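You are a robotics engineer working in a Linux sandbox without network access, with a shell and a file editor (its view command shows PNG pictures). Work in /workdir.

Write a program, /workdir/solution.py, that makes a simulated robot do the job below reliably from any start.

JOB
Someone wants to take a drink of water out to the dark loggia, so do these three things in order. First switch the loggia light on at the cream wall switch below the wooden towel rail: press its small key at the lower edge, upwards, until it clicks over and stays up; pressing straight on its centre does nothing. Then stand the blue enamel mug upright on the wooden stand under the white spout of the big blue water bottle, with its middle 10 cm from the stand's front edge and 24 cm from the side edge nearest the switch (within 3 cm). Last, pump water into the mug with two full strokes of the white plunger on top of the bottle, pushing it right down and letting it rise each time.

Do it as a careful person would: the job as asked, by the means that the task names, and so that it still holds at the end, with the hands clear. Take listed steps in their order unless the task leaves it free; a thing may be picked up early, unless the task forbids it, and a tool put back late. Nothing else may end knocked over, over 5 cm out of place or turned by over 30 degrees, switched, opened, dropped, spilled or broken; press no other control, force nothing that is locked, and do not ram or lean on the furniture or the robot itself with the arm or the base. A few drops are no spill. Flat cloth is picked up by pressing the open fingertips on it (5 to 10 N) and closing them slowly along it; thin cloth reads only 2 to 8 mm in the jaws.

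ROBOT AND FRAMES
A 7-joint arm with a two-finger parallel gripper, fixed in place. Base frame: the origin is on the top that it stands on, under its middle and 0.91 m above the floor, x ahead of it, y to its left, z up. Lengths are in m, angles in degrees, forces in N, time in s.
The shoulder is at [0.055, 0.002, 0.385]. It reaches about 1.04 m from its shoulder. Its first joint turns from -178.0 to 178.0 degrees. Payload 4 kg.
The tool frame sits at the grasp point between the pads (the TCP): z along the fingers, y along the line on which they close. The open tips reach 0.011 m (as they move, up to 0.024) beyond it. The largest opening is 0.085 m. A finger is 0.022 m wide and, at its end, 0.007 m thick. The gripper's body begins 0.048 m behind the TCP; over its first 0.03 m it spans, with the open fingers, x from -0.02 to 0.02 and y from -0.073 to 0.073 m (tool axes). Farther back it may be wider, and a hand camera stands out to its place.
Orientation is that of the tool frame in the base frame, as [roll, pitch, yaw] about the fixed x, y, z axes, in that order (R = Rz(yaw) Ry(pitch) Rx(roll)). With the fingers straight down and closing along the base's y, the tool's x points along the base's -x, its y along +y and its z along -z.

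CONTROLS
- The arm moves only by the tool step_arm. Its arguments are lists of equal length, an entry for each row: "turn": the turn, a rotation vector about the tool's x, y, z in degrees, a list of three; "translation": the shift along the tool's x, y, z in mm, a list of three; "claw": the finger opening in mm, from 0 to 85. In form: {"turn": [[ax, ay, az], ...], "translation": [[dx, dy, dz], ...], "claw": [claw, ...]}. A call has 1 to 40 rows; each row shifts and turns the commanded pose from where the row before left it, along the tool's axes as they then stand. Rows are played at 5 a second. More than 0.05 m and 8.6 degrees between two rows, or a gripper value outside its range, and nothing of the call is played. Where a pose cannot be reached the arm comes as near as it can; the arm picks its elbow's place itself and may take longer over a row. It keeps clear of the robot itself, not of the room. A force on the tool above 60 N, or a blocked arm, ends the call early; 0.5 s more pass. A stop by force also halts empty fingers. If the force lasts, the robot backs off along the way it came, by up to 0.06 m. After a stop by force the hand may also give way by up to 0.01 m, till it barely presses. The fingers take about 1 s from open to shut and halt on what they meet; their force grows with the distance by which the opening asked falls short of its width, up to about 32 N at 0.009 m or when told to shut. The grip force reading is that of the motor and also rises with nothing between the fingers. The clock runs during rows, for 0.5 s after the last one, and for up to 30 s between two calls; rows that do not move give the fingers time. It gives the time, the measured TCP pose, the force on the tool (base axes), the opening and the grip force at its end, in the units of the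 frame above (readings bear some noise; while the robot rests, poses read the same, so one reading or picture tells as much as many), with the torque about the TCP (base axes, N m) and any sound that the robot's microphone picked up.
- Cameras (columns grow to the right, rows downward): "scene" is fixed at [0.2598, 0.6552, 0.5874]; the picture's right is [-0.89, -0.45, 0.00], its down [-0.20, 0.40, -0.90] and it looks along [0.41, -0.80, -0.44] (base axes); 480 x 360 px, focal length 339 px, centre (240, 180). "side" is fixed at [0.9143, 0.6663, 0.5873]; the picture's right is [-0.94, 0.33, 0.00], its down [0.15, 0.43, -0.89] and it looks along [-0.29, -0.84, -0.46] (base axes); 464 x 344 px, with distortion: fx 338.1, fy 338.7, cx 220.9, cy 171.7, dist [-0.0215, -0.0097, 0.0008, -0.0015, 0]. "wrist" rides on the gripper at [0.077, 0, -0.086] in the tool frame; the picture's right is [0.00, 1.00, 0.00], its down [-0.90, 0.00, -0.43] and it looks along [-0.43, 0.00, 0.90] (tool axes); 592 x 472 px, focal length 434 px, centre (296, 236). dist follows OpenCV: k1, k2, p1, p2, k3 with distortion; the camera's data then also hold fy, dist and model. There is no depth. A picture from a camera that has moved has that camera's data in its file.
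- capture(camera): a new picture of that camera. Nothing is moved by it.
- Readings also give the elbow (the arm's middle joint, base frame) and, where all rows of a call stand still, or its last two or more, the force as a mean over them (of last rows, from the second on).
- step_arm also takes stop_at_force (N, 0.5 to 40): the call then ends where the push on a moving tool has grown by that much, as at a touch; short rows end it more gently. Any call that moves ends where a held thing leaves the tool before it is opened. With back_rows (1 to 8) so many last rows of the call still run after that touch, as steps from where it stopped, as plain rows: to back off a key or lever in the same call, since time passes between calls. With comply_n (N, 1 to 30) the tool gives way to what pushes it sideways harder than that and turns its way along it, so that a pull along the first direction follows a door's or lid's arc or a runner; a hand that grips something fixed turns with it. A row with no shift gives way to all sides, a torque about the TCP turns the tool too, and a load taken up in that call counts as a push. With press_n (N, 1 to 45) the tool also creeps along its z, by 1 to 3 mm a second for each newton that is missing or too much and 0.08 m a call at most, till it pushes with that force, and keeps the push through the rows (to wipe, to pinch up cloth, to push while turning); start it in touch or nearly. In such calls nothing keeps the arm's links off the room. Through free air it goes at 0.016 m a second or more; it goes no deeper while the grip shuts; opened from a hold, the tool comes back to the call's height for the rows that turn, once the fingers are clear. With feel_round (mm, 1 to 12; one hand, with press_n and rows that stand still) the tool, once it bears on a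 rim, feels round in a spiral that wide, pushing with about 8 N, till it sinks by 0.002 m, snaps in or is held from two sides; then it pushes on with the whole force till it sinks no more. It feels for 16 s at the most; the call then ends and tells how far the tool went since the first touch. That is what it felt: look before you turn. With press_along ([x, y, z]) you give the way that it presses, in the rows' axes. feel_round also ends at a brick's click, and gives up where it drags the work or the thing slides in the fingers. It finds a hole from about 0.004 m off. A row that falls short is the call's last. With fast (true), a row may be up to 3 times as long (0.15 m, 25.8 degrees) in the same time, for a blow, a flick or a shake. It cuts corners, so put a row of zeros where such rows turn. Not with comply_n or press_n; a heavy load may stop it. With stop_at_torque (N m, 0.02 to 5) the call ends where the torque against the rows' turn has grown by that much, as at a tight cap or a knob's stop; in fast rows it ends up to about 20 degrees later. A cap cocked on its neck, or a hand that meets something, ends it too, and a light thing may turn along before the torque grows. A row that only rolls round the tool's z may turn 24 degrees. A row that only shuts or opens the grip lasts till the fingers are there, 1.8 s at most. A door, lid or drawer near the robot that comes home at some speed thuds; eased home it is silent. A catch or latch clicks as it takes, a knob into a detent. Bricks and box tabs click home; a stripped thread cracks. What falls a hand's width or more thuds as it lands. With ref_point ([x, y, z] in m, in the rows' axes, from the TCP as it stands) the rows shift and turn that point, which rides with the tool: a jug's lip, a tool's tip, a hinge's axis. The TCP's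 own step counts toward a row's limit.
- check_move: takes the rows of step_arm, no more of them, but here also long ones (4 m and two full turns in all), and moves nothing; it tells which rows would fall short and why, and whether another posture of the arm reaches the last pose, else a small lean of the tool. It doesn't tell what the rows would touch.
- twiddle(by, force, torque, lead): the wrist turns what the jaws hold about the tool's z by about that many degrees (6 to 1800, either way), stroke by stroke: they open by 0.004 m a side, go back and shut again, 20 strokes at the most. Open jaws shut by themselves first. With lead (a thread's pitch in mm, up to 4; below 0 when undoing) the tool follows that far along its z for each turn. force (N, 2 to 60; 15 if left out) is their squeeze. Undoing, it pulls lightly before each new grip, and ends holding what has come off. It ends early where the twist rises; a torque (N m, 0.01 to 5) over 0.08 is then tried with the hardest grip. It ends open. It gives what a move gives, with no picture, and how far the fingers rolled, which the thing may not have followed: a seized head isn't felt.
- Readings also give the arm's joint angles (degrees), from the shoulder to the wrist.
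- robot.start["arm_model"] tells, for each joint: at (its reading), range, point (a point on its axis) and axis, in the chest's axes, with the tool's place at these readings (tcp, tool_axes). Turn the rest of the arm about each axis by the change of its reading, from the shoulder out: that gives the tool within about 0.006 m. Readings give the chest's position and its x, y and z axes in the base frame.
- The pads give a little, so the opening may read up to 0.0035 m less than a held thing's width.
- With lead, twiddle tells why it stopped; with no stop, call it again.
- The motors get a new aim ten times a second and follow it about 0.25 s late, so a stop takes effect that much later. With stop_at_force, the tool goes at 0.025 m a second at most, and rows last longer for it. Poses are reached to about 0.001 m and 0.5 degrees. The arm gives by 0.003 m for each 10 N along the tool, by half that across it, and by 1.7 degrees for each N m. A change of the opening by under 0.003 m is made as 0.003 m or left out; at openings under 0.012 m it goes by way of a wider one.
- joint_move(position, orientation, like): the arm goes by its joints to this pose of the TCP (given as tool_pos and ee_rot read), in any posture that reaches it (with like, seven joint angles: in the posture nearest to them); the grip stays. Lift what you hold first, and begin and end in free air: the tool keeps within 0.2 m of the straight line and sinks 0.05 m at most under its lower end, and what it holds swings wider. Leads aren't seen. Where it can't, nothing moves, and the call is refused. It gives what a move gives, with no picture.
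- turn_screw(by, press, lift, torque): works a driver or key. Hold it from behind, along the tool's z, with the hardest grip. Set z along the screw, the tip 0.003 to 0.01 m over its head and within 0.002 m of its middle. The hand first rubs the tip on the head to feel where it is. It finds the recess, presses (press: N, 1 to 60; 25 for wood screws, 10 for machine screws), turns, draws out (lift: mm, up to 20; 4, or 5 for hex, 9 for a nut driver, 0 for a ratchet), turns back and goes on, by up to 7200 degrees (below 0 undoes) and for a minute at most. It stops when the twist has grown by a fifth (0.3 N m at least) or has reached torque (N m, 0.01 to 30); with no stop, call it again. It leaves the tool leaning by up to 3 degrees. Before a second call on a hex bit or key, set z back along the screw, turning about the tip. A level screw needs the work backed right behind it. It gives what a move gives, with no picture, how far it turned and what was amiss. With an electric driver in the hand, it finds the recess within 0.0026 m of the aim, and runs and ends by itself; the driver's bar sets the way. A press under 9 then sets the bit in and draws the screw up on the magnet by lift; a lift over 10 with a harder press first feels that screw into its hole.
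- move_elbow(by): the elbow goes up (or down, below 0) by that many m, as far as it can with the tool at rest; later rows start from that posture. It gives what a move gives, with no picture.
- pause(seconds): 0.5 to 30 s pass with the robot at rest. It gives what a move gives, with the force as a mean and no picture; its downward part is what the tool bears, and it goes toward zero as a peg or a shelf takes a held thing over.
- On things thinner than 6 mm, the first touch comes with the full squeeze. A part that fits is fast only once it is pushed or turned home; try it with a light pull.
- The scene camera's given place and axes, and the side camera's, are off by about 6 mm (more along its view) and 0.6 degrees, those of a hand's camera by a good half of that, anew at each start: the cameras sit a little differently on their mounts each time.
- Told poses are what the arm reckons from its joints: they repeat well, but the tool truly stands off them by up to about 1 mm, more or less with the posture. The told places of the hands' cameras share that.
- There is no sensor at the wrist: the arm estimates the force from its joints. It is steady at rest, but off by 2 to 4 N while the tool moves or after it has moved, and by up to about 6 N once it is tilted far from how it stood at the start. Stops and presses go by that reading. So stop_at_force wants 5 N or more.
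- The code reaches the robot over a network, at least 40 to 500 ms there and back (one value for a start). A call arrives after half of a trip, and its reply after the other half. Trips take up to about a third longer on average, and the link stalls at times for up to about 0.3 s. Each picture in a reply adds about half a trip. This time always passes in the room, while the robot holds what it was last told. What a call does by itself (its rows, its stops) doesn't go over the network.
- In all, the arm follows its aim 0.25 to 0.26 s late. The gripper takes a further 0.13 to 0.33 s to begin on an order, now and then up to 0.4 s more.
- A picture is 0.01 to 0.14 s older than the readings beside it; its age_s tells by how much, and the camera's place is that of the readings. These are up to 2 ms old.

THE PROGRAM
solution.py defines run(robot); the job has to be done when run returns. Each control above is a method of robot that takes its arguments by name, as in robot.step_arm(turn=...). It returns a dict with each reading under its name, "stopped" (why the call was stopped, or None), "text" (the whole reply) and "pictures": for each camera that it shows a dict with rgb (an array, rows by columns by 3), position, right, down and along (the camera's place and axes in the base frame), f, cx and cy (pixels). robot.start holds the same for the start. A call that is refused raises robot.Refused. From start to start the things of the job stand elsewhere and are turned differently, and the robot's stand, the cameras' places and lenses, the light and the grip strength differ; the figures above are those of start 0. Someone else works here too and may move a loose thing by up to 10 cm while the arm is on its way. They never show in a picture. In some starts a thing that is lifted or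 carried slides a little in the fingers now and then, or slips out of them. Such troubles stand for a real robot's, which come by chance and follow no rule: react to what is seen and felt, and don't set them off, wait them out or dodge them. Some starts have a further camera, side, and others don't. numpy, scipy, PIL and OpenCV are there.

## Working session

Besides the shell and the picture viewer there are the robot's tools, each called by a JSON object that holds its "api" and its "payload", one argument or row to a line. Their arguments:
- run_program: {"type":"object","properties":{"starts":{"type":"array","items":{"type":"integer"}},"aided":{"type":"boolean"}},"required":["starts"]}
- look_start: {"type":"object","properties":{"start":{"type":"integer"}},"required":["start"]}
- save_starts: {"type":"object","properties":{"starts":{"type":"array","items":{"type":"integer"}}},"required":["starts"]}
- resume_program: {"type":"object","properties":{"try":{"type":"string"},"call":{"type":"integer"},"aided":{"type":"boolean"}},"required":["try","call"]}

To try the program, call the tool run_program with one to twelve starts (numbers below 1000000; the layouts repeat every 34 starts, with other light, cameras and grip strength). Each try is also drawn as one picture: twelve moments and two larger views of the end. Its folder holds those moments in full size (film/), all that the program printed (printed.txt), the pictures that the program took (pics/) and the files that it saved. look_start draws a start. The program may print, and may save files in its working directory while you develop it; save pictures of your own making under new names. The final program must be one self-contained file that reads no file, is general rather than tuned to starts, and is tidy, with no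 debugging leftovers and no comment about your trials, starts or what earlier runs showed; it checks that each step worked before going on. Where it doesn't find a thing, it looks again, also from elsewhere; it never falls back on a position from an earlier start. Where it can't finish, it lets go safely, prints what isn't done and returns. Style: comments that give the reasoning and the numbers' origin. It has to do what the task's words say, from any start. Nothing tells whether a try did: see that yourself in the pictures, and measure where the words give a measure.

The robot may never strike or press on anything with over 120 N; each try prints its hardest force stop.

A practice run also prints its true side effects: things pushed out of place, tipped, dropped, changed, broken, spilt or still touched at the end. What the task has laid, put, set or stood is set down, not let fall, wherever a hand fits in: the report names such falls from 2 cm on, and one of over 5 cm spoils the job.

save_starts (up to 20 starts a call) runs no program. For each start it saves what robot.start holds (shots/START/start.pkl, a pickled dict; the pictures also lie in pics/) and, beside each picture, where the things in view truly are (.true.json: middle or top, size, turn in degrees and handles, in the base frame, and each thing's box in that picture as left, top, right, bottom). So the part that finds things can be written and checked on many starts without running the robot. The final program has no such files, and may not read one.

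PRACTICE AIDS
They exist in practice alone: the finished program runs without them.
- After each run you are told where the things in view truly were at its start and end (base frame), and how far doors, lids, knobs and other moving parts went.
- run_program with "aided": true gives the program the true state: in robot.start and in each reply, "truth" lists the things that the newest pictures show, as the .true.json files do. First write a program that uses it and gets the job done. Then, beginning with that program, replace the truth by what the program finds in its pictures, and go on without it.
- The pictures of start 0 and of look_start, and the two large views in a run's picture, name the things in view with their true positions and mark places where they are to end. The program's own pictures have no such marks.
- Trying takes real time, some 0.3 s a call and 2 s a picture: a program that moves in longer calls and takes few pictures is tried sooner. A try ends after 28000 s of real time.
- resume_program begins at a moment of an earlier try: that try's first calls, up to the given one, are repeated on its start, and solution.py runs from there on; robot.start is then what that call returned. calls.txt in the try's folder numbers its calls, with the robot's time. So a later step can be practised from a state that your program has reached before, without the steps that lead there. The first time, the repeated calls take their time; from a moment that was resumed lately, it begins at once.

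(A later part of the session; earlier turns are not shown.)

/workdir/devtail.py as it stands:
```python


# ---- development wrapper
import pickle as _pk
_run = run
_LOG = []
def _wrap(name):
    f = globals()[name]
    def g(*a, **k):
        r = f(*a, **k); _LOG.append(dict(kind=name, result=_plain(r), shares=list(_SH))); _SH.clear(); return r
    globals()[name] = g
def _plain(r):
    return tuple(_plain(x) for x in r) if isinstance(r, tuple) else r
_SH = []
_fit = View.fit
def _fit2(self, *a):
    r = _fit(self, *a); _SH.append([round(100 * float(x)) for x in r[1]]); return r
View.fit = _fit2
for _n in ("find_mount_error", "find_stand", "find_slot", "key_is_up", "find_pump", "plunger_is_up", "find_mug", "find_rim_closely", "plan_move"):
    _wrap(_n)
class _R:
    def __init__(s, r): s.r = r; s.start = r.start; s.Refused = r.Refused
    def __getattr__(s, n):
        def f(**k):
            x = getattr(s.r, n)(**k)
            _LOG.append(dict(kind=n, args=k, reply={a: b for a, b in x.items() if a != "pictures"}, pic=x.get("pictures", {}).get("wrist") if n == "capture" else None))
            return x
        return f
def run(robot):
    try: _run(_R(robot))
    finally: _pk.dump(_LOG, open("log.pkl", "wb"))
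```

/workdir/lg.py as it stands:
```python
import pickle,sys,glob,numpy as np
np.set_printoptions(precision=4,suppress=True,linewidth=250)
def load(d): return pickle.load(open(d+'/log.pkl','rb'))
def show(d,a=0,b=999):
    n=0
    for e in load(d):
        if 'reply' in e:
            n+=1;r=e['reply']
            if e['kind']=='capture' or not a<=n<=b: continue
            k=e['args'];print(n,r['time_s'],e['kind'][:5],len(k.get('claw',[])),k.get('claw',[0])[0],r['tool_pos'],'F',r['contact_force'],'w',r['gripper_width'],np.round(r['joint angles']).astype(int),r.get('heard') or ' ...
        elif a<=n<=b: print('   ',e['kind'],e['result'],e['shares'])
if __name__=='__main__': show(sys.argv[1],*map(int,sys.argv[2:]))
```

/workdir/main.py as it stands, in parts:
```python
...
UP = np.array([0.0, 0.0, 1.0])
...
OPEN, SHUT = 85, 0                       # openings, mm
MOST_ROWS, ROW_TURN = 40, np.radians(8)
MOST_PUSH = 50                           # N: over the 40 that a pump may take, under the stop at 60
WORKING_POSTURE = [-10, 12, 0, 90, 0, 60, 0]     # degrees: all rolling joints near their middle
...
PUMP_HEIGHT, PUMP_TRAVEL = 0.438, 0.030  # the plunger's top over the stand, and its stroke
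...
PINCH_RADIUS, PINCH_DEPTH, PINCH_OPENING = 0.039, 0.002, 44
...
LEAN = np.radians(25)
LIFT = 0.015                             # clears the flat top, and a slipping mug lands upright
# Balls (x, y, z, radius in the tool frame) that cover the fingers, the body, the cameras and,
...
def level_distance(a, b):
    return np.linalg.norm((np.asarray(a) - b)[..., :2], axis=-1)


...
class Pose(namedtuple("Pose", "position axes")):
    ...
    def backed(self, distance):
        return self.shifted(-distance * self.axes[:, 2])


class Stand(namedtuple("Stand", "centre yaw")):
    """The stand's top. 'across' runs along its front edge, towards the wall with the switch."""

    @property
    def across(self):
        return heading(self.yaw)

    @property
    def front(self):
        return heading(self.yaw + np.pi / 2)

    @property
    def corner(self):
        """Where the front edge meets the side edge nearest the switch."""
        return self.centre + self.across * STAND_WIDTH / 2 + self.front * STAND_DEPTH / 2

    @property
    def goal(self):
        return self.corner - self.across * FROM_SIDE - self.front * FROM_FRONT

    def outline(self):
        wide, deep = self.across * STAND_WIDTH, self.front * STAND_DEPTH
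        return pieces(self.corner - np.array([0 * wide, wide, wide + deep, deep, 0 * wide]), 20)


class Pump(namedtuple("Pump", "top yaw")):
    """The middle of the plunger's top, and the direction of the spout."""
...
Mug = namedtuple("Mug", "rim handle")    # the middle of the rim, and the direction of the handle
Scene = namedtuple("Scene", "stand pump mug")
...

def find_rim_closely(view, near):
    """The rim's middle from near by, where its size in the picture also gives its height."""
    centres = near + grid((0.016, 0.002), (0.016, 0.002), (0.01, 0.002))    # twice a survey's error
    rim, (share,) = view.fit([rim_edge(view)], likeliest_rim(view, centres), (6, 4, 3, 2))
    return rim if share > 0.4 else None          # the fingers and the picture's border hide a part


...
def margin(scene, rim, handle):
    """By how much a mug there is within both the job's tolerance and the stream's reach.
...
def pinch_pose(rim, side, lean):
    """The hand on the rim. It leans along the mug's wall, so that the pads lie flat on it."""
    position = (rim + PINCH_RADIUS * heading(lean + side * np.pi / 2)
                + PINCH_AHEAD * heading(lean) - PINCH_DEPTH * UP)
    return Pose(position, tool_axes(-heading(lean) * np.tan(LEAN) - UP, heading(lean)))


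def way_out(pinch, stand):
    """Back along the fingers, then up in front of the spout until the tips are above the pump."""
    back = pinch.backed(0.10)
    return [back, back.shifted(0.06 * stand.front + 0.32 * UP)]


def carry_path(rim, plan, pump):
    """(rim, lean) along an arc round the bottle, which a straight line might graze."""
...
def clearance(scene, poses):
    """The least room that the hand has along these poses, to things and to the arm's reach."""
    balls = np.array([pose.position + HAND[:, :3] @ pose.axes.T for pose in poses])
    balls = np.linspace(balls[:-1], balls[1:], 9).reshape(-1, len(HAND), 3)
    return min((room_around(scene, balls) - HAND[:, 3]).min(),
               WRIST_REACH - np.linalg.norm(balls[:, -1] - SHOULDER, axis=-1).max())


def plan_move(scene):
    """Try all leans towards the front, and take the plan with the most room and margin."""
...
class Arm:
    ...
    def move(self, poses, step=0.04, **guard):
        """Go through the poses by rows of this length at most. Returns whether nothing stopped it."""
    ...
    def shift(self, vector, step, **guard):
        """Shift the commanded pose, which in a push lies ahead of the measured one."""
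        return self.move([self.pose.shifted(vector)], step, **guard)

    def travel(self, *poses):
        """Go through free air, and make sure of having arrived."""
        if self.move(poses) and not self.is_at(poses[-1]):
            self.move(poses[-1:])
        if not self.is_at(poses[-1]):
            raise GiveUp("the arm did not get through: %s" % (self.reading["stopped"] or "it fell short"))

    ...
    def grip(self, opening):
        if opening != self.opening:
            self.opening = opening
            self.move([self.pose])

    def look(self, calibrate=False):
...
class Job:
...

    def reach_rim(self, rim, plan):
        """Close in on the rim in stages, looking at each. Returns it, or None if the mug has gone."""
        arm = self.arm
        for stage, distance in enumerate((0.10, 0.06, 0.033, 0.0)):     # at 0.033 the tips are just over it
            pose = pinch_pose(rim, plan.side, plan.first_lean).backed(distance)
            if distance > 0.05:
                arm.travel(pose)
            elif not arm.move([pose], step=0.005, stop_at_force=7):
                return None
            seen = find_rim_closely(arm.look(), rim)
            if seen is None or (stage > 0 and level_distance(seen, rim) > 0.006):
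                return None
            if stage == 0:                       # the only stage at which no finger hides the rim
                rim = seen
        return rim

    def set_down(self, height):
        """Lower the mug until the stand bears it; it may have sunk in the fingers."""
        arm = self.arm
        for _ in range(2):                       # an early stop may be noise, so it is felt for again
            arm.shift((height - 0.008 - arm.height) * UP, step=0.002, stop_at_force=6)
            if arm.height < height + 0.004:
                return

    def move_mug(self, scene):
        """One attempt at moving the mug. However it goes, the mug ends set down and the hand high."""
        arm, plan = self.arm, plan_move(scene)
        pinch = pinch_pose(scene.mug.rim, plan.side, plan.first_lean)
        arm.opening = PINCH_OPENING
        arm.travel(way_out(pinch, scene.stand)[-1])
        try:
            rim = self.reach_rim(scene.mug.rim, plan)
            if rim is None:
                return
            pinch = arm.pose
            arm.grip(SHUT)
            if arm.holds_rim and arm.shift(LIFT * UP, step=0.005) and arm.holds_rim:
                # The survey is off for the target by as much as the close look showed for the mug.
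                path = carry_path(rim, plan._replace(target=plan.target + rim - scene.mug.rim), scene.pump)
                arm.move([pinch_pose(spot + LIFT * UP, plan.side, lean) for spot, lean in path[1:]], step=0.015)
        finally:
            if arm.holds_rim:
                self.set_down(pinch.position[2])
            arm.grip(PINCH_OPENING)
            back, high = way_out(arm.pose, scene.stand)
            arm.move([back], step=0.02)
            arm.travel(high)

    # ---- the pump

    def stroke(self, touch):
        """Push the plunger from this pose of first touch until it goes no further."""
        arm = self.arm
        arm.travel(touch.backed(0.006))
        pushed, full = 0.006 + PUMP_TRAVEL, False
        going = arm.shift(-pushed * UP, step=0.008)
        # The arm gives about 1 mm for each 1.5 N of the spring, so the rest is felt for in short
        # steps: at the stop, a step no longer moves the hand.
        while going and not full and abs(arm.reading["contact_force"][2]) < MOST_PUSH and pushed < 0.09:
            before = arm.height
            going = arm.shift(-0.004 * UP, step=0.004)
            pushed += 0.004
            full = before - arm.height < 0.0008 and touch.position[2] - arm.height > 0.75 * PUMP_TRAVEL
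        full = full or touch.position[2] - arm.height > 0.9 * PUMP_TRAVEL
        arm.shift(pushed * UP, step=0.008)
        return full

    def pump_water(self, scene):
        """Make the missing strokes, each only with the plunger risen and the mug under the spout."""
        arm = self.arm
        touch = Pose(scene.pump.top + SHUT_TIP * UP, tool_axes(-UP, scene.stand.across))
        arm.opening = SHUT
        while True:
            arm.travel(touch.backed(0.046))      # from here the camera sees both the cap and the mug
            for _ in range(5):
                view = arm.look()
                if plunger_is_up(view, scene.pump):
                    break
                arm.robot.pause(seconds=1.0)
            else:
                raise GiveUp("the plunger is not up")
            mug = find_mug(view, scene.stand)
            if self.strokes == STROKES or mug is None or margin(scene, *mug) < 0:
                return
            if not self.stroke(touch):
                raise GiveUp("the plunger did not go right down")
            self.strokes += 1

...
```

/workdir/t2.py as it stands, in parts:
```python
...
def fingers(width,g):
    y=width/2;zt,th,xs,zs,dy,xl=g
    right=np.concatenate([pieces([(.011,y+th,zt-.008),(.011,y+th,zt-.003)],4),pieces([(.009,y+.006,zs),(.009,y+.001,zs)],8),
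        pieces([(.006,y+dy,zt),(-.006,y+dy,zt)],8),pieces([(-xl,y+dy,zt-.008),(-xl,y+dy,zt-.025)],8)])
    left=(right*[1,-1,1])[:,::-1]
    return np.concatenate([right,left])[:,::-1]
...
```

```bash
cd /workdir && python - <<'E'
s=open('main.py').read()
s=s.replace('''def find_rim_closely(view, near):''','''def find_rim_closely(view, near, least_share):''')
s=s.replace('''    return rim if share > 0.4 else None          # the fingers and the picture's border hide a part
''','''    return rim if share > least_share else None
''')
a=s.index('    def reach_rim');b=s.index('    # ---- the pump')
s=s[:a]+'''    def reach_rim(self, rim, plan):
        """Close in on the rim in stages, looking at each. Returns it, or None if the mug has gone."""
        arm = self.arm
        arm.travel(pinch_pose(rim, plan.side, plan.first_lean).backed(CLOSE_LOOK))
        rim = find_rim_closely(arm.look(), rim, 0.55)
        if rim is None:
            return None
        # At 0.033 the tips are just over the rim. The fingers hide ever more of it, at last about
        # half, so these looks only confirm that it is still where it was.
        pinch = pinch_pose(rim, plan.side, plan.first_lean)
        for distance, least_share in ((0.06, 0.4), (0.033, 0.4), (0.0, 0.2)):
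            if not arm.move([pinch.backed(distance)], step=0.005, stop_at_force=7):
                return None
            seen = find_rim_closely(arm.look(), rim, least_share)
            if seen is None or np.linalg.norm(seen - rim) > 0.006:
                return None
        return rim

    def set_down(self, height):
        """Lower the mug until the stand bears it; it may have sunk in the fingers."""
        arm = self.arm
        for _ in range(2):                       # an early stop may be noise, so it is felt for again
            arm.shift((height - 0.008 - arm.height) * UP, step=0.002, stop_at_force=6)
            if arm.height < height + 0.004:
                return

    def carry(self, rim, plan, pump):
        """Pinch, lift and carry the mug. Wherever that ends, it is set down and let go."""
        arm, height = self.arm, self.arm.height
        arm.grip(SHUT)
        try:
            if arm.holds_rim and arm.shift(LIFT * UP, step=0.005) and arm.holds_rim:
                path = carry_path(rim, plan, pump)[1:]
                arm.move([pinch_pose(spot + LIFT * UP, plan.side, lean) for spot, lean in path], step=0.015)
        finally:
            if arm.holds_rim:
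                self.set_down(height)
            arm.grip(PINCH_OPENING)

    def move_mug(self, scene):
        """One attempt at moving the mug, ending with the hand high; the next survey judges it."""
        arm, plan = self.arm, plan_move(scene)
        back, high = way_out(pinch_pose(scene.mug.rim, plan.side, plan.first_lean), scene.stand)
        arm.opening = PINCH_OPENING
        arm.travel(high)
        rim = self.reach_rim(scene.mug.rim, plan)
        if rim is not None:
            # The survey is off for the target by as much as the close look shows for the mug.
            self.carry(rim, plan._replace(target=plan.target + rim - scene.mug.rim), scene.pump)
            back, high = way_out(arm.pose, scene.stand)
        arm.move([back], step=0.02)
        arm.travel(high)

'''+s[b:]
s=s.replace("    back = pinch.backed(0.10)\n","    back = pinch.backed(CLOSE_LOOK)\n")
s=s.replace('''LIFT = 0.015 ''','''CLOSE_LOOK = 0.10                        # from this far back, no finger hides the rim
LIFT = 0.015 ''')
a=s.index('    def stroke');b=s.index('    def pump_water')
s=s[:a]+'''    def stroke(self, touch):
        """Push the plunger from this pose of first touch to its stop. Returns whether it got there."""
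        arm = self.arm
        arm.travel(touch.backed(0.006))
        pushed = 0.006 + PUMP_TRAVEL
        going = arm.shift(-pushed * UP, step=0.008)
        depth = touch.position[2] - arm.height
        # The arm gives about 1 mm for each 1.5 N of the spring, so the rest is felt for in short
        # steps: at the stop, a step no longer moves the hand.
        at_stop = False
        while going and not at_stop and arm.force < MOST_PUSH and depth < 1.5 * PUMP_TRAVEL:
            going = arm.shift(-0.004 * UP, step=0.004)
            pushed += 0.004
            gain = touch.position[2] - arm.height - depth
            depth += max(gain, 0)
            at_stop = gain < 0.0008 and depth > 0.75 * PUMP_TRAVEL
        arm.shift(pushed * UP, step=0.008)
        # The top's height is known to about 4 mm, an eighth of the stroke.
        return (at_stop or depth > 0.875 * PUMP_TRAVEL) and depth < 1.5 * PUMP_TRAVEL

'''+s[b:]
s=s.replace('''    @property
    def holds_rim''','''    @property
    def force(self):
        return np.linalg.norm(self.reading["contact_force"])

    @property
    def holds_rim''')
s=s.replace("MOST_PUSH = 50   ","MOST_PUSH = 52   ")
open('main.py','w').write(s)
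E
cat > t8.py <<'E'
import main as M, numpy as np, time
from main import *
from multiprocessing import Pool
def one(a):
    gx,gy,dx,dy=a
    g=np.array([gx,gy,-.325]);st=Stand(g-[0,.115,0],0.);p=Pump(g+[dx,dy-.177,.438],np.pi/2)
    rows=[]
    for my in np.arange(.1,-.101,-.02):
        r=''
        for mx in np.arange(-.1,.101,.02):
            rim=p.top+[-.14+mx,.2+my,-.36];rel=rim-st.centre
            if np.hypot(mx,my)>.101 or abs(rel[0])>.22 or rel[1]>.20 or level_distance(rim,p.top)<.143 or level_distance(rim+[.075,0,0],p.top)<.102: r+='     .';continue
            mug=Mug(rim,0.)
            try:
                for n in(1,2,3):
                    sc=Scene(st,p,mug);pl=plan_move(sc);mug=Mug(pl.target,mug.handle+pl.last_lean-pl.first_lean);m=margin(sc,*mug)
                    if n==1: pk=pinch_pose(rim,pl.side,pl.first_lean);c=clearance(sc,[pk]+way_out(pk,st))
                    if m>.007:break
                r+=' %d%s%3d'%(n,'+' if pl.side>0 else '-',c*1000)
            except GiveUp: r+='  XXXX'
        if r.strip(' .'):rows.append(r)
    return str(a)+'\n'+'\n'.join(rows)
if __name__=='__main__':
    for r in Pool(4).map(one,[(.65,-.123,-.014,0),(.65,-.073,.033,0),(.55,-.123,0,.02),(.65,-.123,0,-.02)]):print(r)
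E
nproc; time python t8.py
```

```text
2
(0.65, -0.123, -0.014, 0)
     .     . 1- 60 1+ 40 1+ 32 1+ 32 1+ 46 1+ 66 1+ 86 1+106     .
     .     . 1- 43 1+ 40 1+ 32 1+ 32 1+ 46 1+ 66 1+ 86 1+106     .
     .     . 1+ 30 1+ 40 1+ 32 1+ 32 1+ 46 1+ 66 1+ 86 1+103     .
     .     . 1+ 30 1+ 40 1+ 32 1+ 32 1+ 46 1+ 66 1+ 86 1+ 90 1+ 75
     .     . 1+ 30 1+ 40 1+ 32 1+ 32 1+ 46 1+ 66 1+ 83 1+ 75     .
     .     . 1+ 30 1+ 40 1+ 32 1+ 32 1+ 46 1+ 66 1+ 65 1+ 57     .
     .     . 1+ 30 1+ 40 1+ 32 1+ 32 1+ 46 1+ 60 1+ 48 1+ 38     .
     .     . 1+ 30 1+ 40 1+ 32 1+ 32 1+ 46 1+ 44 1+ 32     .     .
     .     .     .     .     . 1+ 32     .     .     .     .     .
(0.65, -0.073, 0.033, 0)
     . 1+ 68 1+ 62 1+ 45 1+ 39 1+ 36 1+ 35 1+ 36 2+ 58 2+ 42     .
     . 1+ 68 1+ 64 1+ 47 1+ 31 1+ 39 1+ 38 1+ 39 2+ 63 2+ 46     .
     . 1- 40 1+ 66 1+ 49 1+ 32 1+ 27 1+ 41 1+ 43 1+ 26 2+ 50     .
 1- 45 1+ 68 1+ 63 1+ 50 1+ 33 1+ 29 1+ 27 1+ 27 1+ 29 2+ 53 2+ 36
     . 1+ 63 1+ 49 1+ 36 1+ 47 1+ 30 1+ 29 1+ 29 1+ 31 2+ 55     .
     . 1+ 51 1+ 36 1+ 45 1+ 32 1+ 44 1+ 30 1+ 30 1+ 33 2+ 51     .
     . 1+ 40 1+ 48 1+ 32 1+ 41 1+ 28 1+ 38 1+ 26 2+ 48 2+ 35     .
     .     . 1+ 38 1+ 44 1+ 28 1+ 37 1+ 42 1+ 28 2+ 33     .     .
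     .     .     .     .     . 1+ 39     .     .     .     .     .
(0.55, -0.123, 0, 0.02)
     .     . 1+ 34 1+ 26 1+ 35 1+ 40 1+ 60 1+ 80 1+100 1+118     .
     .     . 1+ 34 1+ 26 1+ 35 1+ 40 1+ 60 1+ 80 1+100 1+103     .
     .     . 1+ 34 1+ 26 1+ 35 1+ 40 1+ 60 1+ 80 1+100 1+ 90 1+ 75
     .     . 1+ 34 1+ 26 1+ 35 1+ 40 1+ 60 1+ 80 1+ 83 1+ 75     .
     .     . 1+ 34 1+ 26 1+ 35 1+ 40 1+ 60 1+ 76 1+ 65 1+ 57     .
     .     . 1+ 34 1+ 26 1+ 35 1+ 40 1+ 60 1+ 60 1+ 48 1+ 38     .
     .     . 1+ 34 1+ 26 1+ 35 1+ 40 1+ 57 1+ 44 1+ 32     .     .
     .     .     .     .     . 1+ 40     .     .     .     .     .
(0.65, -0.123, 0, -0.02)
     .     . 1+ 34 1+ 39 1+ 35 1+ 40 1+ 60 1+ 79 1+100     .     .
     .     . 1+ 34 1+ 39 1+ 35 1+ 40 1+ 60 1+ 79 1+100 1+101     .
     .     . 1+ 34 1+ 39 1+ 35 1+ 40 1+ 60 1+ 79 1+100 1+103     .
     .     . 1+ 34 1+ 39 1+ 35 1+ 40 1+ 60 1+ 79 1+100 1+103     .
     .     . 1+ 34 1+ 39 1+ 35 1+ 40 1+ 60 1+ 79 1+100 1+ 90 1+ 75
     .     . 1+ 34 1+ 39 1+ 35 1+ 40 1+ 60 1+ 79 1+ 83 1+ 75     .
     .     . 1+ 34 1+ 39 1+ 35 1+ 40 1+ 60 1+ 76 1+ 65 1+ 57     .
     .     . 1+ 34 1+ 39 1+ 35 1+ 40 1+ 60 1+ 60 1+ 48 1+ 38     .
     .     . 1+ 34 1+ 39 1+ 35 1+ 40 1+ 57 1+ 44 1+ 32     .     .
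     .     .     .     .     . 1+ 40     .     .     .     .     .
real	0m38.108s
user	1m11.344s
sys	0m0.084s
```

```bash
cd /workdir && cat main.py devtail.py > solution.py && python -c "import solution"
```

```text
(no output)
```

{"api": "run_program", "payload": {
  "starts": [150,151,152,153,154,155,156,157,158,159,160,161]
}}

```text
start 150: the program ran to its end; ended at 101 s after 63 calls; force stops 0; side effects: none; picture: runs/011_start150/film.png
truly, at the start (base frame, m): loggia light switch middle [0.897, 0.0, 0.288], slid to -0.0 (shut 0.0, open 0.014); blue enamel mug middle [0.477, -0.085, -0.285], turned 0.0 degrees; water pump cup spot top [0.6, -0.123, -0.325], turned 0.0 degrees; water pump plunger middle [0.6, -0.285, 0.073], slid to -0.0 (shut 0.0, open 0.03)
truly, at the end (base frame, m): loggia light switch middle [0.897, 0.0, 0.302], slid to 0.014 (shut 0.0, open 0.014); blue enamel mug middle [0.606, -0.115, -0.285], turned -1.0 degrees; water pump cup spot top [0.6, -0.123, -0.325], turned 0.0 degrees; water pump plunger middle [0.6, -0.285, 0.073], slid to -0.0 (shut 0.0, open 0.03); used filter cartridge middle [0.13, -0.3, 0.237], turned -180.0 degrees
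truly, parts that move: loggia light switch slides from 0 (shut) to 14 (open) mm: -0 at the start, -0 to 14 on the way, 14 at the end; water pump plunger slides from 0 (shut) to 30 (open) mm: -0 at the start, -0 to 30 on the way, -0 at the end
Done: the light is on, and the mug stands under the spout with two strokes of water.

start 151: the program ran to its end; ended at 108 s after 61 calls; force stops 0; side effects: none; picture: runs/011_start151/film.png
truly, at the start (base frame, m): loggia light switch middle [0.946, 0.0, 0.288], slid to -0.0 (shut 0.0, open 0.014); blue enamel mug middle [0.527, -0.088, -0.285], turned 0.0 degrees; water pump cup spot top [0.65, -0.123, -0.325], turned 0.0 degrees; water pump plunger middle [0.65, -0.288, 0.073], slid to -0.0 (shut 0.0, open 0.03); used filter cartridge middle [0.18, -0.3, 0.237], turned -180.0 degrees; painted bread board middle [0.135, -0.456, 0.554], turned 141.0 degrees; extractor fan pull cord middle [0.422, -0.48, 0.746], slid to -0.0 (shut 0.0, open 0.012); drip water filter middle [0.18, -0.316, 0.15], turned -180.0 degrees; green jug middle [0.161, -0.289, 0.075], turned 150.0 degrees
truly, at the end (base frame, m): loggia light switch middle [0.946, 0.0, 0.302], slid to 0.014 (shut 0.0, open 0.014); blue enamel mug middle [0.658, -0.117, -0.285], turned 0.0 degrees; water pump cup spot top [0.65, -0.123, -0.325], turned 0.0 degrees; water pump plunger middle [0.65, -0.288, 0.073], slid to -0.0 (shut 0.0, open 0.03); used filter cartridge middle [0.18, -0.3, 0.237], turned -180.0 degrees
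truly, parts that move: loggia light switch slides from 0 (shut) to 14 (open) mm: -0 at the start, -0 to 14 on the way, 14 at the end; water pump plunger slides from 0 (shut) to 30 (open) mm: -0 at the start, -0 to 30 on the way, -0 at the end; extractor fan pull cord slides from 0 (shut) to 12 (open) mm: -0 at the start, -0 to -0 on the way, -0 at the end
Done: the light is on, and the mug stands under the spout with two strokes of water.

start 152: the program ran to its end; ended at 115 s after 62 calls; force stops 0; side effects: none; picture: runs/011_start152/film.png
truly, at the start (base frame, m): loggia light switch middle [0.846, 0.0, 0.288], slid to -0.0 (shut 0.0, open 0.014); blue enamel mug middle [0.457, -0.1, -0.285], turned 0.0 degrees; water pump cup spot top [0.55, -0.123, -0.325], turned 0.0 degrees; water pump plunger middle [0.58, -0.3, 0.073], slid to -0.0 (shut 0.0, open 0.03)
truly, at the end (base frame, m): loggia light switch middle [0.846, 0.0, 0.302], slid to 0.014 (shut 0.0, open 0.014); blue enamel mug middle [0.557, -0.107, -0.285], turned 111.0 degrees; water pump cup spot top [0.55, -0.123, -0.325], turned 0.0 degrees; water pump plunger middle [0.58, -0.3, 0.073], slid to -0.0 (shut 0.0, open 0.03)
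truly, parts that move: loggia light switch slides from 0 (shut) to 14 (open) mm: -0 at the start, -0 to 14 on the way, 14 at the end; water pump plunger slides from 0 (shut) to 30 (open) mm: -0 at the start, -0 to 30 on the way, -0 at the end
Done: the light is on, and the mug stands under the spout with two strokes of water.

start 153: the program ran to its end; ended at 124 s after 64 calls; force stops 0; side effects: none; picture: runs/011_start153/film.png
truly, at the start (base frame, m): loggia light switch middle [0.946, 0.0, 0.288], slid to -0.0 (shut 0.0, open 0.014); blue enamel mug middle [0.551, -0.1, -0.285], turned 0.0 degrees; water pump cup spot top [0.65, -0.123, -0.325], turned 0.0 degrees; water pump plunger middle [0.674, -0.3, 0.073], slid to -0.0 (shut 0.0, open 0.03)
truly, at the end (base frame, m): loggia light switch middle [0.946, 0.0, 0.302], slid to 0.014 (shut 0.0, open 0.014); blue enamel mug middle [0.66, -0.112, -0.285], turned 91.0 degrees; water pump cup spot top [0.65, -0.123, -0.325], turned 0.0 degrees; water pump plunger middle [0.674, -0.3, 0.073], slid to -0.0 (shut 0.0, open 0.03)
truly, parts that move: loggia light switch slides from 0 (shut) to 14 (open) mm: -0 at the start, -0 to 14 on the way, 14 at the end; water pump plunger slides from 0 (shut) to 30 (open) mm: -0 at the start, -0 to 30 on the way, -0 at the end
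Done: the light is on, and the mug stands under the spout with two strokes of water.

start 154: the program ran to its end; ended at 112 s after 62 calls; force stops 0; side effects: none; picture: runs/011_start154/film.png
truly, at the start (base frame, m): loggia light switch middle [0.896, 0.05, 0.288], slid to -0.0 (shut 0.0, open 0.014); blue enamel mug middle [0.5, -0.05, -0.285], turned 0.0 degrees; water pump cup spot top [0.6, -0.073, -0.325], turned 0.0 degrees; water pump plunger middle [0.623, -0.25, 0.073], slid to -0.0 (shut 0.0, open 0.03)
truly, at the end (base frame, m): loggia light switch middle [0.896, 0.05, 0.302], slid to 0.014 (shut 0.0, open 0.014); blue enamel mug middle [0.606, -0.061, -0.285], turned 100.0 degrees; water pump cup spot top [0.6, -0.073, -0.325], turned 0.0 degrees; water pump plunger middle [0.623, -0.25, 0.073], slid to -0.0 (shut 0.0, open 0.03); used filter cartridge middle [0.13, -0.25, 0.237], turned -180.0 degrees
truly, parts that move: loggia light switch slides from 0 (shut) to 14 (open) mm: -0 at the start, -0 to 14 on the way, 14 at the end; water pump plunger slides from 0 (shut) to 30 (open) mm: -0 at the start, -0 to 30 on the way, -0 at the end
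Done: the light is on, and the mug stands under the spout with two strokes of water.

start 155: the program ran to its end; ended at 116 s after 60 calls; force stops 0; side effects: none; picture: runs/011_start155/film.png
truly, at the start (base frame, m): loggia light switch middle [0.897, 0.05, 0.288], slid to -0.0 (shut 0.0, open 0.014); blue enamel mug middle [0.503, -0.05, -0.285], turned 0.0 degrees; water pump cup spot top [0.6, -0.073, -0.325], turned 0.0 degrees; water pump plunger middle [0.626, -0.25, 0.073], slid to -0.0 (shut 0.0, open 0.03)
truly, at the end (base frame, m): loggia light switch middle [0.897, 0.05, 0.302], slid to 0.014 (shut 0.0, open 0.014); blue enamel mug middle [0.607, -0.06, -0.285], turned 109.0 degrees; water pump cup spot top [0.6, -0.073, -0.325], turned 0.0 degrees; water pump plunger middle [0.626, -0.25, 0.073], slid to -0.0 (shut 0.0, open 0.03); used filter cartridge middle [0.13, -0.25, 0.237], turned -180.0 degrees
truly, parts that move: loggia light switch slides from 0 (shut) to 14 (open) mm: -0 at the start, -0 to 14 on the way, 14 at the end; water pump plunger slides from 0 (shut) to 30 (open) mm: -0 at the start, -0 to 30 on the way, -0 at the end
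Done: the light is on, and the mug stands under the spout with two strokes of water.

start 156: the program ran to its end; ended at 120 s after 64 calls; force stops 0; side effects: none; picture: runs/011_start156/film.png
truly, at the start (base frame, m): loggia light switch middle [0.896, 0.0, 0.288], slid to -0.0 (shut 0.0, open 0.014); blue enamel mug middle [0.501, -0.1, -0.285], turned 0.0 degrees; water pump cup spot top [0.6, -0.123, -0.325], turned 0.0 degrees; water pump plunger middle [0.624, -0.3, 0.073], slid to -0.0 (shut 0.0, open 0.03)
truly, at the end (base frame, m): loggia light switch middle [0.896, 0.0, 0.302], slid to 0.014 (shut 0.0, open 0.014); blue enamel mug middle [0.613, -0.117, -0.285], turned 83.0 degrees; water pump cup spot top [0.6, -0.123, -0.325], turned 0.0 degrees; water pump plunger middle [0.624, -0.3, 0.073], slid to -0.0 (shut 0.0, open 0.03)
truly, parts that move: loggia light switch slides from 0 (shut) to 14 (open) mm: -0 at the start, -0 to 14 on the way, 14 at the end; water pump plunger slides from 0 (shut) to 30 (open) mm: -0 at the start, -0 to 30 on the way, -0 at the end
Done: the light is on, and the mug stands under the spout with two strokes of water.

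start 157: the program ran to its end; ended at 119 s after 69 calls; force stops 0; side effects: none; picture: runs/011_start157/film.png
truly, at the start (base frame, m): loggia light switch middle [0.946, 0.0, 0.288], slid to -0.0 (shut 0.0, open 0.014); blue enamel mug middle [0.554, -0.1, -0.285], turned 0.0 degrees; water pump cup spot top [0.65, -0.123, -0.325], turned 0.0 degrees; water pump plunger middle [0.677, -0.3, 0.073], slid to -0.0 (shut 0.0, open 0.03); painted bread board middle [0.135, -0.456, 0.554], turned 141.0 degrees; used filter cartridge middle [0.18, -0.3, 0.237], turned -180.0 degrees; drip water filter middle [0.18, -0.316, 0.15], turned -180.0 degrees; green jug middle [0.161, -0.289, 0.075], turned 150.0 degrees
truly, at the end (base frame, m): loggia light switch middle [0.946, 0.0, 0.302], slid to 0.014 (shut 0.0, open 0.014); blue enamel mug middle [0.668, -0.115, -0.285], turned 54.0 degrees; water pump cup spot top [0.65, -0.123, -0.325], turned 0.0 degrees; water pump plunger middle [0.677, -0.3, 0.073], slid to -0.0 (shut 0.0, open 0.03); used filter cartridge middle [0.18, -0.3, 0.237], turned -180.0 degrees
truly, parts that move: loggia light switch slides from 0 (shut) to 14 (open) mm: -0 at the start, -0 to 14 on the way, 14 at the end; water pump plunger slides from 0 (shut) to 30 (open) mm: -0 at the start, -0 to 30 on the way, -0 at the end
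Done: the light is on, and the mug stands under the spout with two strokes of water.

start 158: the program ran to its end; ended at 101 s after 60 calls; force stops 0; side effects: none; picture: runs/011_start158/film.png
truly, at the start (base frame, m): loggia light switch middle [0.896, 0.0, 0.288], slid to -0.0 (shut 0.0, open 0.014); blue enamel mug middle [0.509, -0.1, -0.285], turned 0.0 degrees; water pump cup spot top [0.6, -0.123, -0.325], turned 0.0 degrees; water pump plunger middle [0.632, -0.3, 0.073], slid to -0.0 (shut 0.0, open 0.03)
truly, at the end (base frame, m): loggia light switch middle [0.896, 0.0, 0.302], slid to 0.014 (shut 0.0, open 0.014); blue enamel mug middle [0.608, -0.109, -0.285], turned 109.0 degrees; water pump cup spot top [0.6, -0.123, -0.325], turned 0.0 degrees; water pump plunger middle [0.632, -0.3, 0.073], slid to -0.0 (shut 0.0, open 0.03)
truly, parts that move: loggia light switch slides from 0 (shut) to 14 (open) mm: -0 at the start, -0 to 14 on the way, 14 at the end; water pump plunger slides from 0 (shut) to 30 (open) mm: -0 at the start, -0 to 30 on the way, -0 at the end
Done: the light is on, and the mug stands under the spout with two strokes of water.

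start 159: the program ran to its end; ended at 102 s after 60 calls; force stops 0; side effects: none; picture: runs/011_start159/film.png
truly, at the start (base frame, m): loggia light switch middle [0.846, 0.0, 0.288], slid to -0.0 (shut 0.0, open 0.014); blue enamel mug middle [0.458, -0.1, -0.285], turned 0.0 degrees; water pump cup spot top [0.55, -0.123, -0.325], turned 0.0 degrees; water pump plunger middle [0.581, -0.3, 0.073], slid to -0.0 (shut 0.0, open 0.03)
truly, at the end (base frame, m): loggia light switch middle [0.846, 0.0, 0.302], slid to 0.014 (shut 0.0, open 0.014); blue enamel mug middle [0.559, -0.109, -0.285], turned 101.0 degrees; water pump cup spot top [0.55, -0.123, -0.325], turned 0.0 degrees; water pump plunger middle [0.581, -0.3, 0.073], slid to -0.0 (shut 0.0, open 0.03); used filter cartridge middle [0.08, -0.3, 0.237], turned -180.0 degrees
truly, parts that move: loggia light switch slides from 0 (shut) to 14 (open) mm: -0 at the start, -0 to 14 on the way, 14 at the end; water pump plunger slides from 0 (shut) to 30 (open) mm: -0 at the start, -0 to 30 on the way, -0 at the end
Done: the light is on, and the mug stands under the spout with two strokes of water.

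start 160: the program ran to its end; ended at 119 s after 63 calls; force stops 0; side effects: none; picture: runs/011_start160/film.png
truly, at the start (base frame, m): loggia light switch middle [0.896, 0.0, 0.288], slid to -0.0 (shut 0.0, open 0.014); blue enamel mug middle [0.499, -0.1, -0.285], turned 0.0 degrees; water pump cup spot top [0.6, -0.123, -0.325], turned 0.0 degrees; water pump plunger middle [0.622, -0.3, 0.073], slid to -0.0 (shut 0.0, open 0.03); painted bread board middle [0.085, -0.456, 0.554], turned 141.0 degrees; used filter cartridge middle [0.13, -0.3, 0.237], turned -180.0 degrees; drip water filter middle [0.13, -0.316, 0.15], turned -180.0 degrees
truly, at the end (base frame, m): loggia light switch middle [0.896, 0.0, 0.302], slid to 0.014 (shut 0.0, open 0.014); blue enamel mug middle [0.606, -0.114, -0.285], turned 105.0 degrees; water pump cup spot top [0.6, -0.123, -0.325], turned 0.0 degrees; water pump plunger middle [0.622, -0.3, 0.073], slid to -0.0 (shut 0.0, open 0.03); used filter cartridge middle [0.13, -0.3, 0.237], turned -180.0 degrees
truly, parts that move: loggia light switch slides from 0 (shut) to 14 (open) mm: -0 at the start, -0 to 14 on the way, 14 at the end; water pump plunger slides from 0 (shut) to 30 (open) mm: -0 at the start, -0 to 30 on the way, -0 at the end
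Done: the light is on, and the mug stands under the spout with two strokes of water.

start 161: the program ran to its end; ended at 131 s after 67 calls; force stops 0; side effects: none; picture: runs/011_start161/film.png
truly, at the start (base frame, m): loggia light switch middle [0.897, 0.05, 0.288], slid to -0.0 (shut 0.0, open 0.014); blue enamel mug middle [0.477, -0.035, -0.285], turned 0.0 degrees; water pump cup spot top [0.6, -0.073, -0.325], turned 0.0 degrees; water pump plunger middle [0.6, -0.235, 0.073], slid to -0.0 (shut 0.0, open 0.03); painted bread board middle [0.085, -0.406, 0.554], turned 141.0 degrees; used filter cartridge middle [0.13, -0.25, 0.237], turned -180.0 degrees
truly, at the end (base frame, m): loggia light switch middle [0.897, 0.05, 0.302], slid to 0.014 (shut 0.0, open 0.014); blue enamel mug middle [0.606, -0.065, -0.285], turned 1.0 degrees; water pump cup spot top [0.6, -0.073, -0.325], turned 0.0 degrees; water pump plunger middle [0.6, -0.235, 0.073], slid to -0.0 (shut 0.0, open 0.03)
truly, parts that move: loggia light switch slides from 0 (shut) to 14 (open) mm: -0 at the start, -0 to 14 on the way, 14 at the end; water pump plunger slides from 0 (shut) to 30 (open) mm: -0 at the start, -0 to 30 on the way, -0 at the end
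Done: the light is on, and the mug stands under the spout with two strokes of water.
```

```bash
cd /workdir && for d in runs/011_*; do cp $d/log.pkl logs/$(basename $d).pkl; done; python st.py 'logs/011*'
```

```text
150 [0.171 0.185 0.188] Fmax 46 click plan+1:90>90 stop@-0.248 bottom0.1062/[-15, 8, 43] bottom0.1063/[-14, 7, 39]
151 [0.171 0.188 0.183] Fmax 38 click plan+1:90>90 stop@-0.249 bottom0.1067/[-14, 6, 35] bottom0.1066/[-14, 6, 31]
152 [0.227 0.178 0.169] Fmax 45 click plan+1:20>130 stop@-0.251 bottom0.1056/[-14, 9, 42] bottom0.1055/[-13, 8, 42]
153 [0.216 0.188 0.172] Fmax 41 click plan+1:30>120 stop@-0.250 bottom0.1067/[-14, 8, 38] bottom0.1065/[-15, 6, 38]
154 [0.223 0.17  0.171] Fmax 44 click plan+1:20>120 stop@-0.250 bottom0.1064/[-15, 6, 38] bottom0.1065/[-15, 7, 41]
155 [0.227 0.159 0.17 ] Fmax 37 click plan+1:20>130 stop@-0.248 bottom0.1061/[-11, 6, 34] bottom0.1059/[-10, 7, 35]
156 [0.212 0.176 0.172] Fmax 46 click plan+1:30>120 stop@-0.244 stop@-0.244 bottom0.1064/[-18, 6, 42] bottom0.1065/[-16, 7, 37]
157 [0.246 0.184 0.17 ] Fmax 28 click plan+1:30>120 no:rim_closely1[[12]] plan+1:70>120 stop@-0.249 bottom0.1057/[-11, 8, 24] bottom0.1058/[-11, 6, 23]
158 [0.229 0.181 0.172] Fmax 34 click plan+1:20>130 stop@-0.250 bottom0.1069/[-10, 4, 29] bottom0.1070/[-12, 6, 31]
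159 [0.228 0.18  0.174] Fmax 30 click plan+1:20>120 stop@-0.248 bottom0.1069/[-10, 5, 26] bottom0.1070/[-10, 4, 28]
160 [0.224 0.183 0.173] Fmax 40 click plan+1:20>120 stop@-0.235 stop@-0.235 bottom0.1067/[-15, 10, 36] bottom0.1065/[-13, 9, 36]
161 [0.163 0.171 0.187] Fmax 28 click plan+1:90>100 no:rim_closely1[[10]] plan+1:100>100 stop@-0.250 bottom0.1069/[-10, 5, 26] bottom0.1073/[-12, 3, 26]
find_stand min [69] median [71.] 50
find_mount_error min [90] median [99.] 24
find_slot min [100] median [100.] 24
find_pump min [ 62 100  38  90] median [100. 100.  56. 100.] 38
find_mug min [60] median [90.] 74
find_rim_closely0 min [75] median [98.] 14
find_rim_closely1 min [79] median [83.] 12
find_rim_closely2 min [75] median [77.] 12
find_rim_closely3 min [38] median [49.] 12
plunger_is_up min [62] median [75.] 36
```

```bash
cd /workdir && python lg.py runs/011_start160 27 40 | cut -c1-220 | grep -v -e find_stand -e find_pump; python lg.py runs/011_start156 27 40 | cut -c1-220 | grep -v -e find_stand -e find_pump; ls runs/011_start160/film
```

```text
    find_rim_closely [ 0.4837 -0.1003 -0.2468] [[50]]
28 56.3 step_ 2 0 [0.4735, -0.0631, -0.2494] F [0.7, 1.0, -0.8] w 0.0072 [-4 99 -4 59 20 47  7]  
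29 58.1 step_ 5 0 [0.4738, -0.0625, -0.2351] F [0.9, 2.2, -1.9] w 0.0049 [-4 97 -4 61 20 47  7]  
30 62.1 step_ 16 0 [0.5749, -0.1435, -0.2347] F [0.5, 2.6, -1.6] w 0.0049 [19 99 34 81 61 -9 34]  
31 63.5 step_ 13 0 [0.5754, -0.1438, -0.2347] F [0.0, 2.0, -0.9] w 0.0049 [18 99 33 81 61 -9 34]  stopped in row 3: the force on the tool changed by as much as was aske
32 64.9 step_ 13 0 [0.575, -0.1439, -0.2347] F [-0.7, 1.9, -0.3] w 0.0049 [18 99 33 81 61 -9 34]  stopped in row 3: the force on the tool changed by as much as was aske
33 66.9 step_ 2 44 [0.5751, -0.1438, -0.2348] F [-0.3, 1.8, -0.7] w 0.0441 [18 99 33 81 61 -9 34]  
34 69.2 step_ 7 44 [0.5546, -0.1078, -0.1437] F [1.1, 2.0, -1.8] w 0.0441 [ 26  88  36  97  58 -13  37]  
35 72.0 step_ 10 44 [0.5541, -0.0465, 0.176] F [0.6, 2.0, -1.0] w 0.0441 [  4  38  -7 108  51  36  69]  
36 76.2 step_ 17 85 [0.529, -0.1615, 0.3747] F [-0.4, 2.7, 0.1] w 0.0847 [-25  16  -2  97  -8  51  28]  
    find_mug (array([ 0.6102, -0.1314, -0.2477]), np.float64(1.8151424220741028)) [[67]]
38 79.8 step_ 8 0 [0.6217, -0.3003, 0.1814] F [0.4, 1.1, -0.4] w 0.0 [-27  56   3  58  -3  66  30]  
    plunger_is_up True [[75]]
    find_mug (array([ 0.6111, -0.1316, -0.2477]), np.float64(1.8151424220741028)) [[94]]
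40 82.4 step_ 2 0 [0.6232, -0.3006, 0.142] F [0.7, 1.5, -0.3] w 0.0 [-27  59   3  59  -3  62  30]  
    find_rim_closely [ 0.4841 -0.1002 -0.2479] [[62]]
28 55.1 step_ 2 0 [0.4688, -0.064, -0.2516] F [-1.2, -0.9, 1.5] w 0.0071 [ 0 98  1 63 17 42 14]  
29 57.0 step_ 5 0 [0.4682, -0.064, -0.2365] F [-1.1, 0.3, -0.3] w 0.0069 [ 0 96  1 65 17 42 14]  
30 61.2 step_ 16 0 [0.575, -0.1433, -0.2359] F [-0.4, 1.3, -0.2] w 0.0064 [18 99 32 82 54 -8 42]  
31 63.3 step_ 13 0 [0.5757, -0.1437, -0.2438] F [-0.4, -0.4, 2.4] w 0.0064 [ 17 100  32  80  54  -8  42]  stopped in row 7: the force on the tool changed by as much as was aske
32 64.8 step_ 9 0 [0.5758, -0.1429, -0.2443] F [-0.1, -2.1, 1.5] w 0.0064 [ 18 100  32  80  54  -9  42]  stopped in row 3: the force on the tool changed by as much as was aske
33 66.9 step_ 2 44 [0.575, -0.143, -0.244] F [0.7, 1.3, 0.8] w 0.0439 [ 18 100  32  80  54  -8  42]  
34 69.1 step_ 7 44 [0.554, -0.1062, -0.1537] F [0.0, 0.4, 0.4] w 0.0439 [ 26  89  35  96  52 -12  43]  
35 72.0 step_ 10 44 [0.5534, -0.0472, 0.1679] F [-0.7, 2.3, 1.2] w 0.0439 [  8  39  -2 109  49  33  69]  
36 76.3 step_ 17 85 [0.5354, -0.1608, 0.3743] F [0.6, 1.3, 0.5] w 0.0851 [-22  17   1  95 -10  52  29]  
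    find_mug (array([ 0.616 , -0.134 , -0.2473]), np.float64(1.4660765716752369)) [[69]]
38 79.7 step_ 8 0 [0.6285, -0.2993, 0.1825] F [-1.7, -0.7, -0.2] w 0.0 [-25  57   6  56  -5  68  31]  
    plunger_is_up True [[81]]
    find_mug (array([ 0.6152, -0.1333, -0.2473]), np.float64(1.4660765716752369)) [[98]]
40 82.4 step_ 2 0 [0.6286, -0.2992, 0.1434] F [-2.1, -1.3, -0.2] w 0.0 [-26  59   5  58  -6  62  31]  
00_0s.png
01_18s.png
02_24s.png
03_38s.png
04_51s.png
05_56s.png
06_69s.png
07_76s.png
08_89s.png
09_102s.png
10_107s.png
11_119s.png
```

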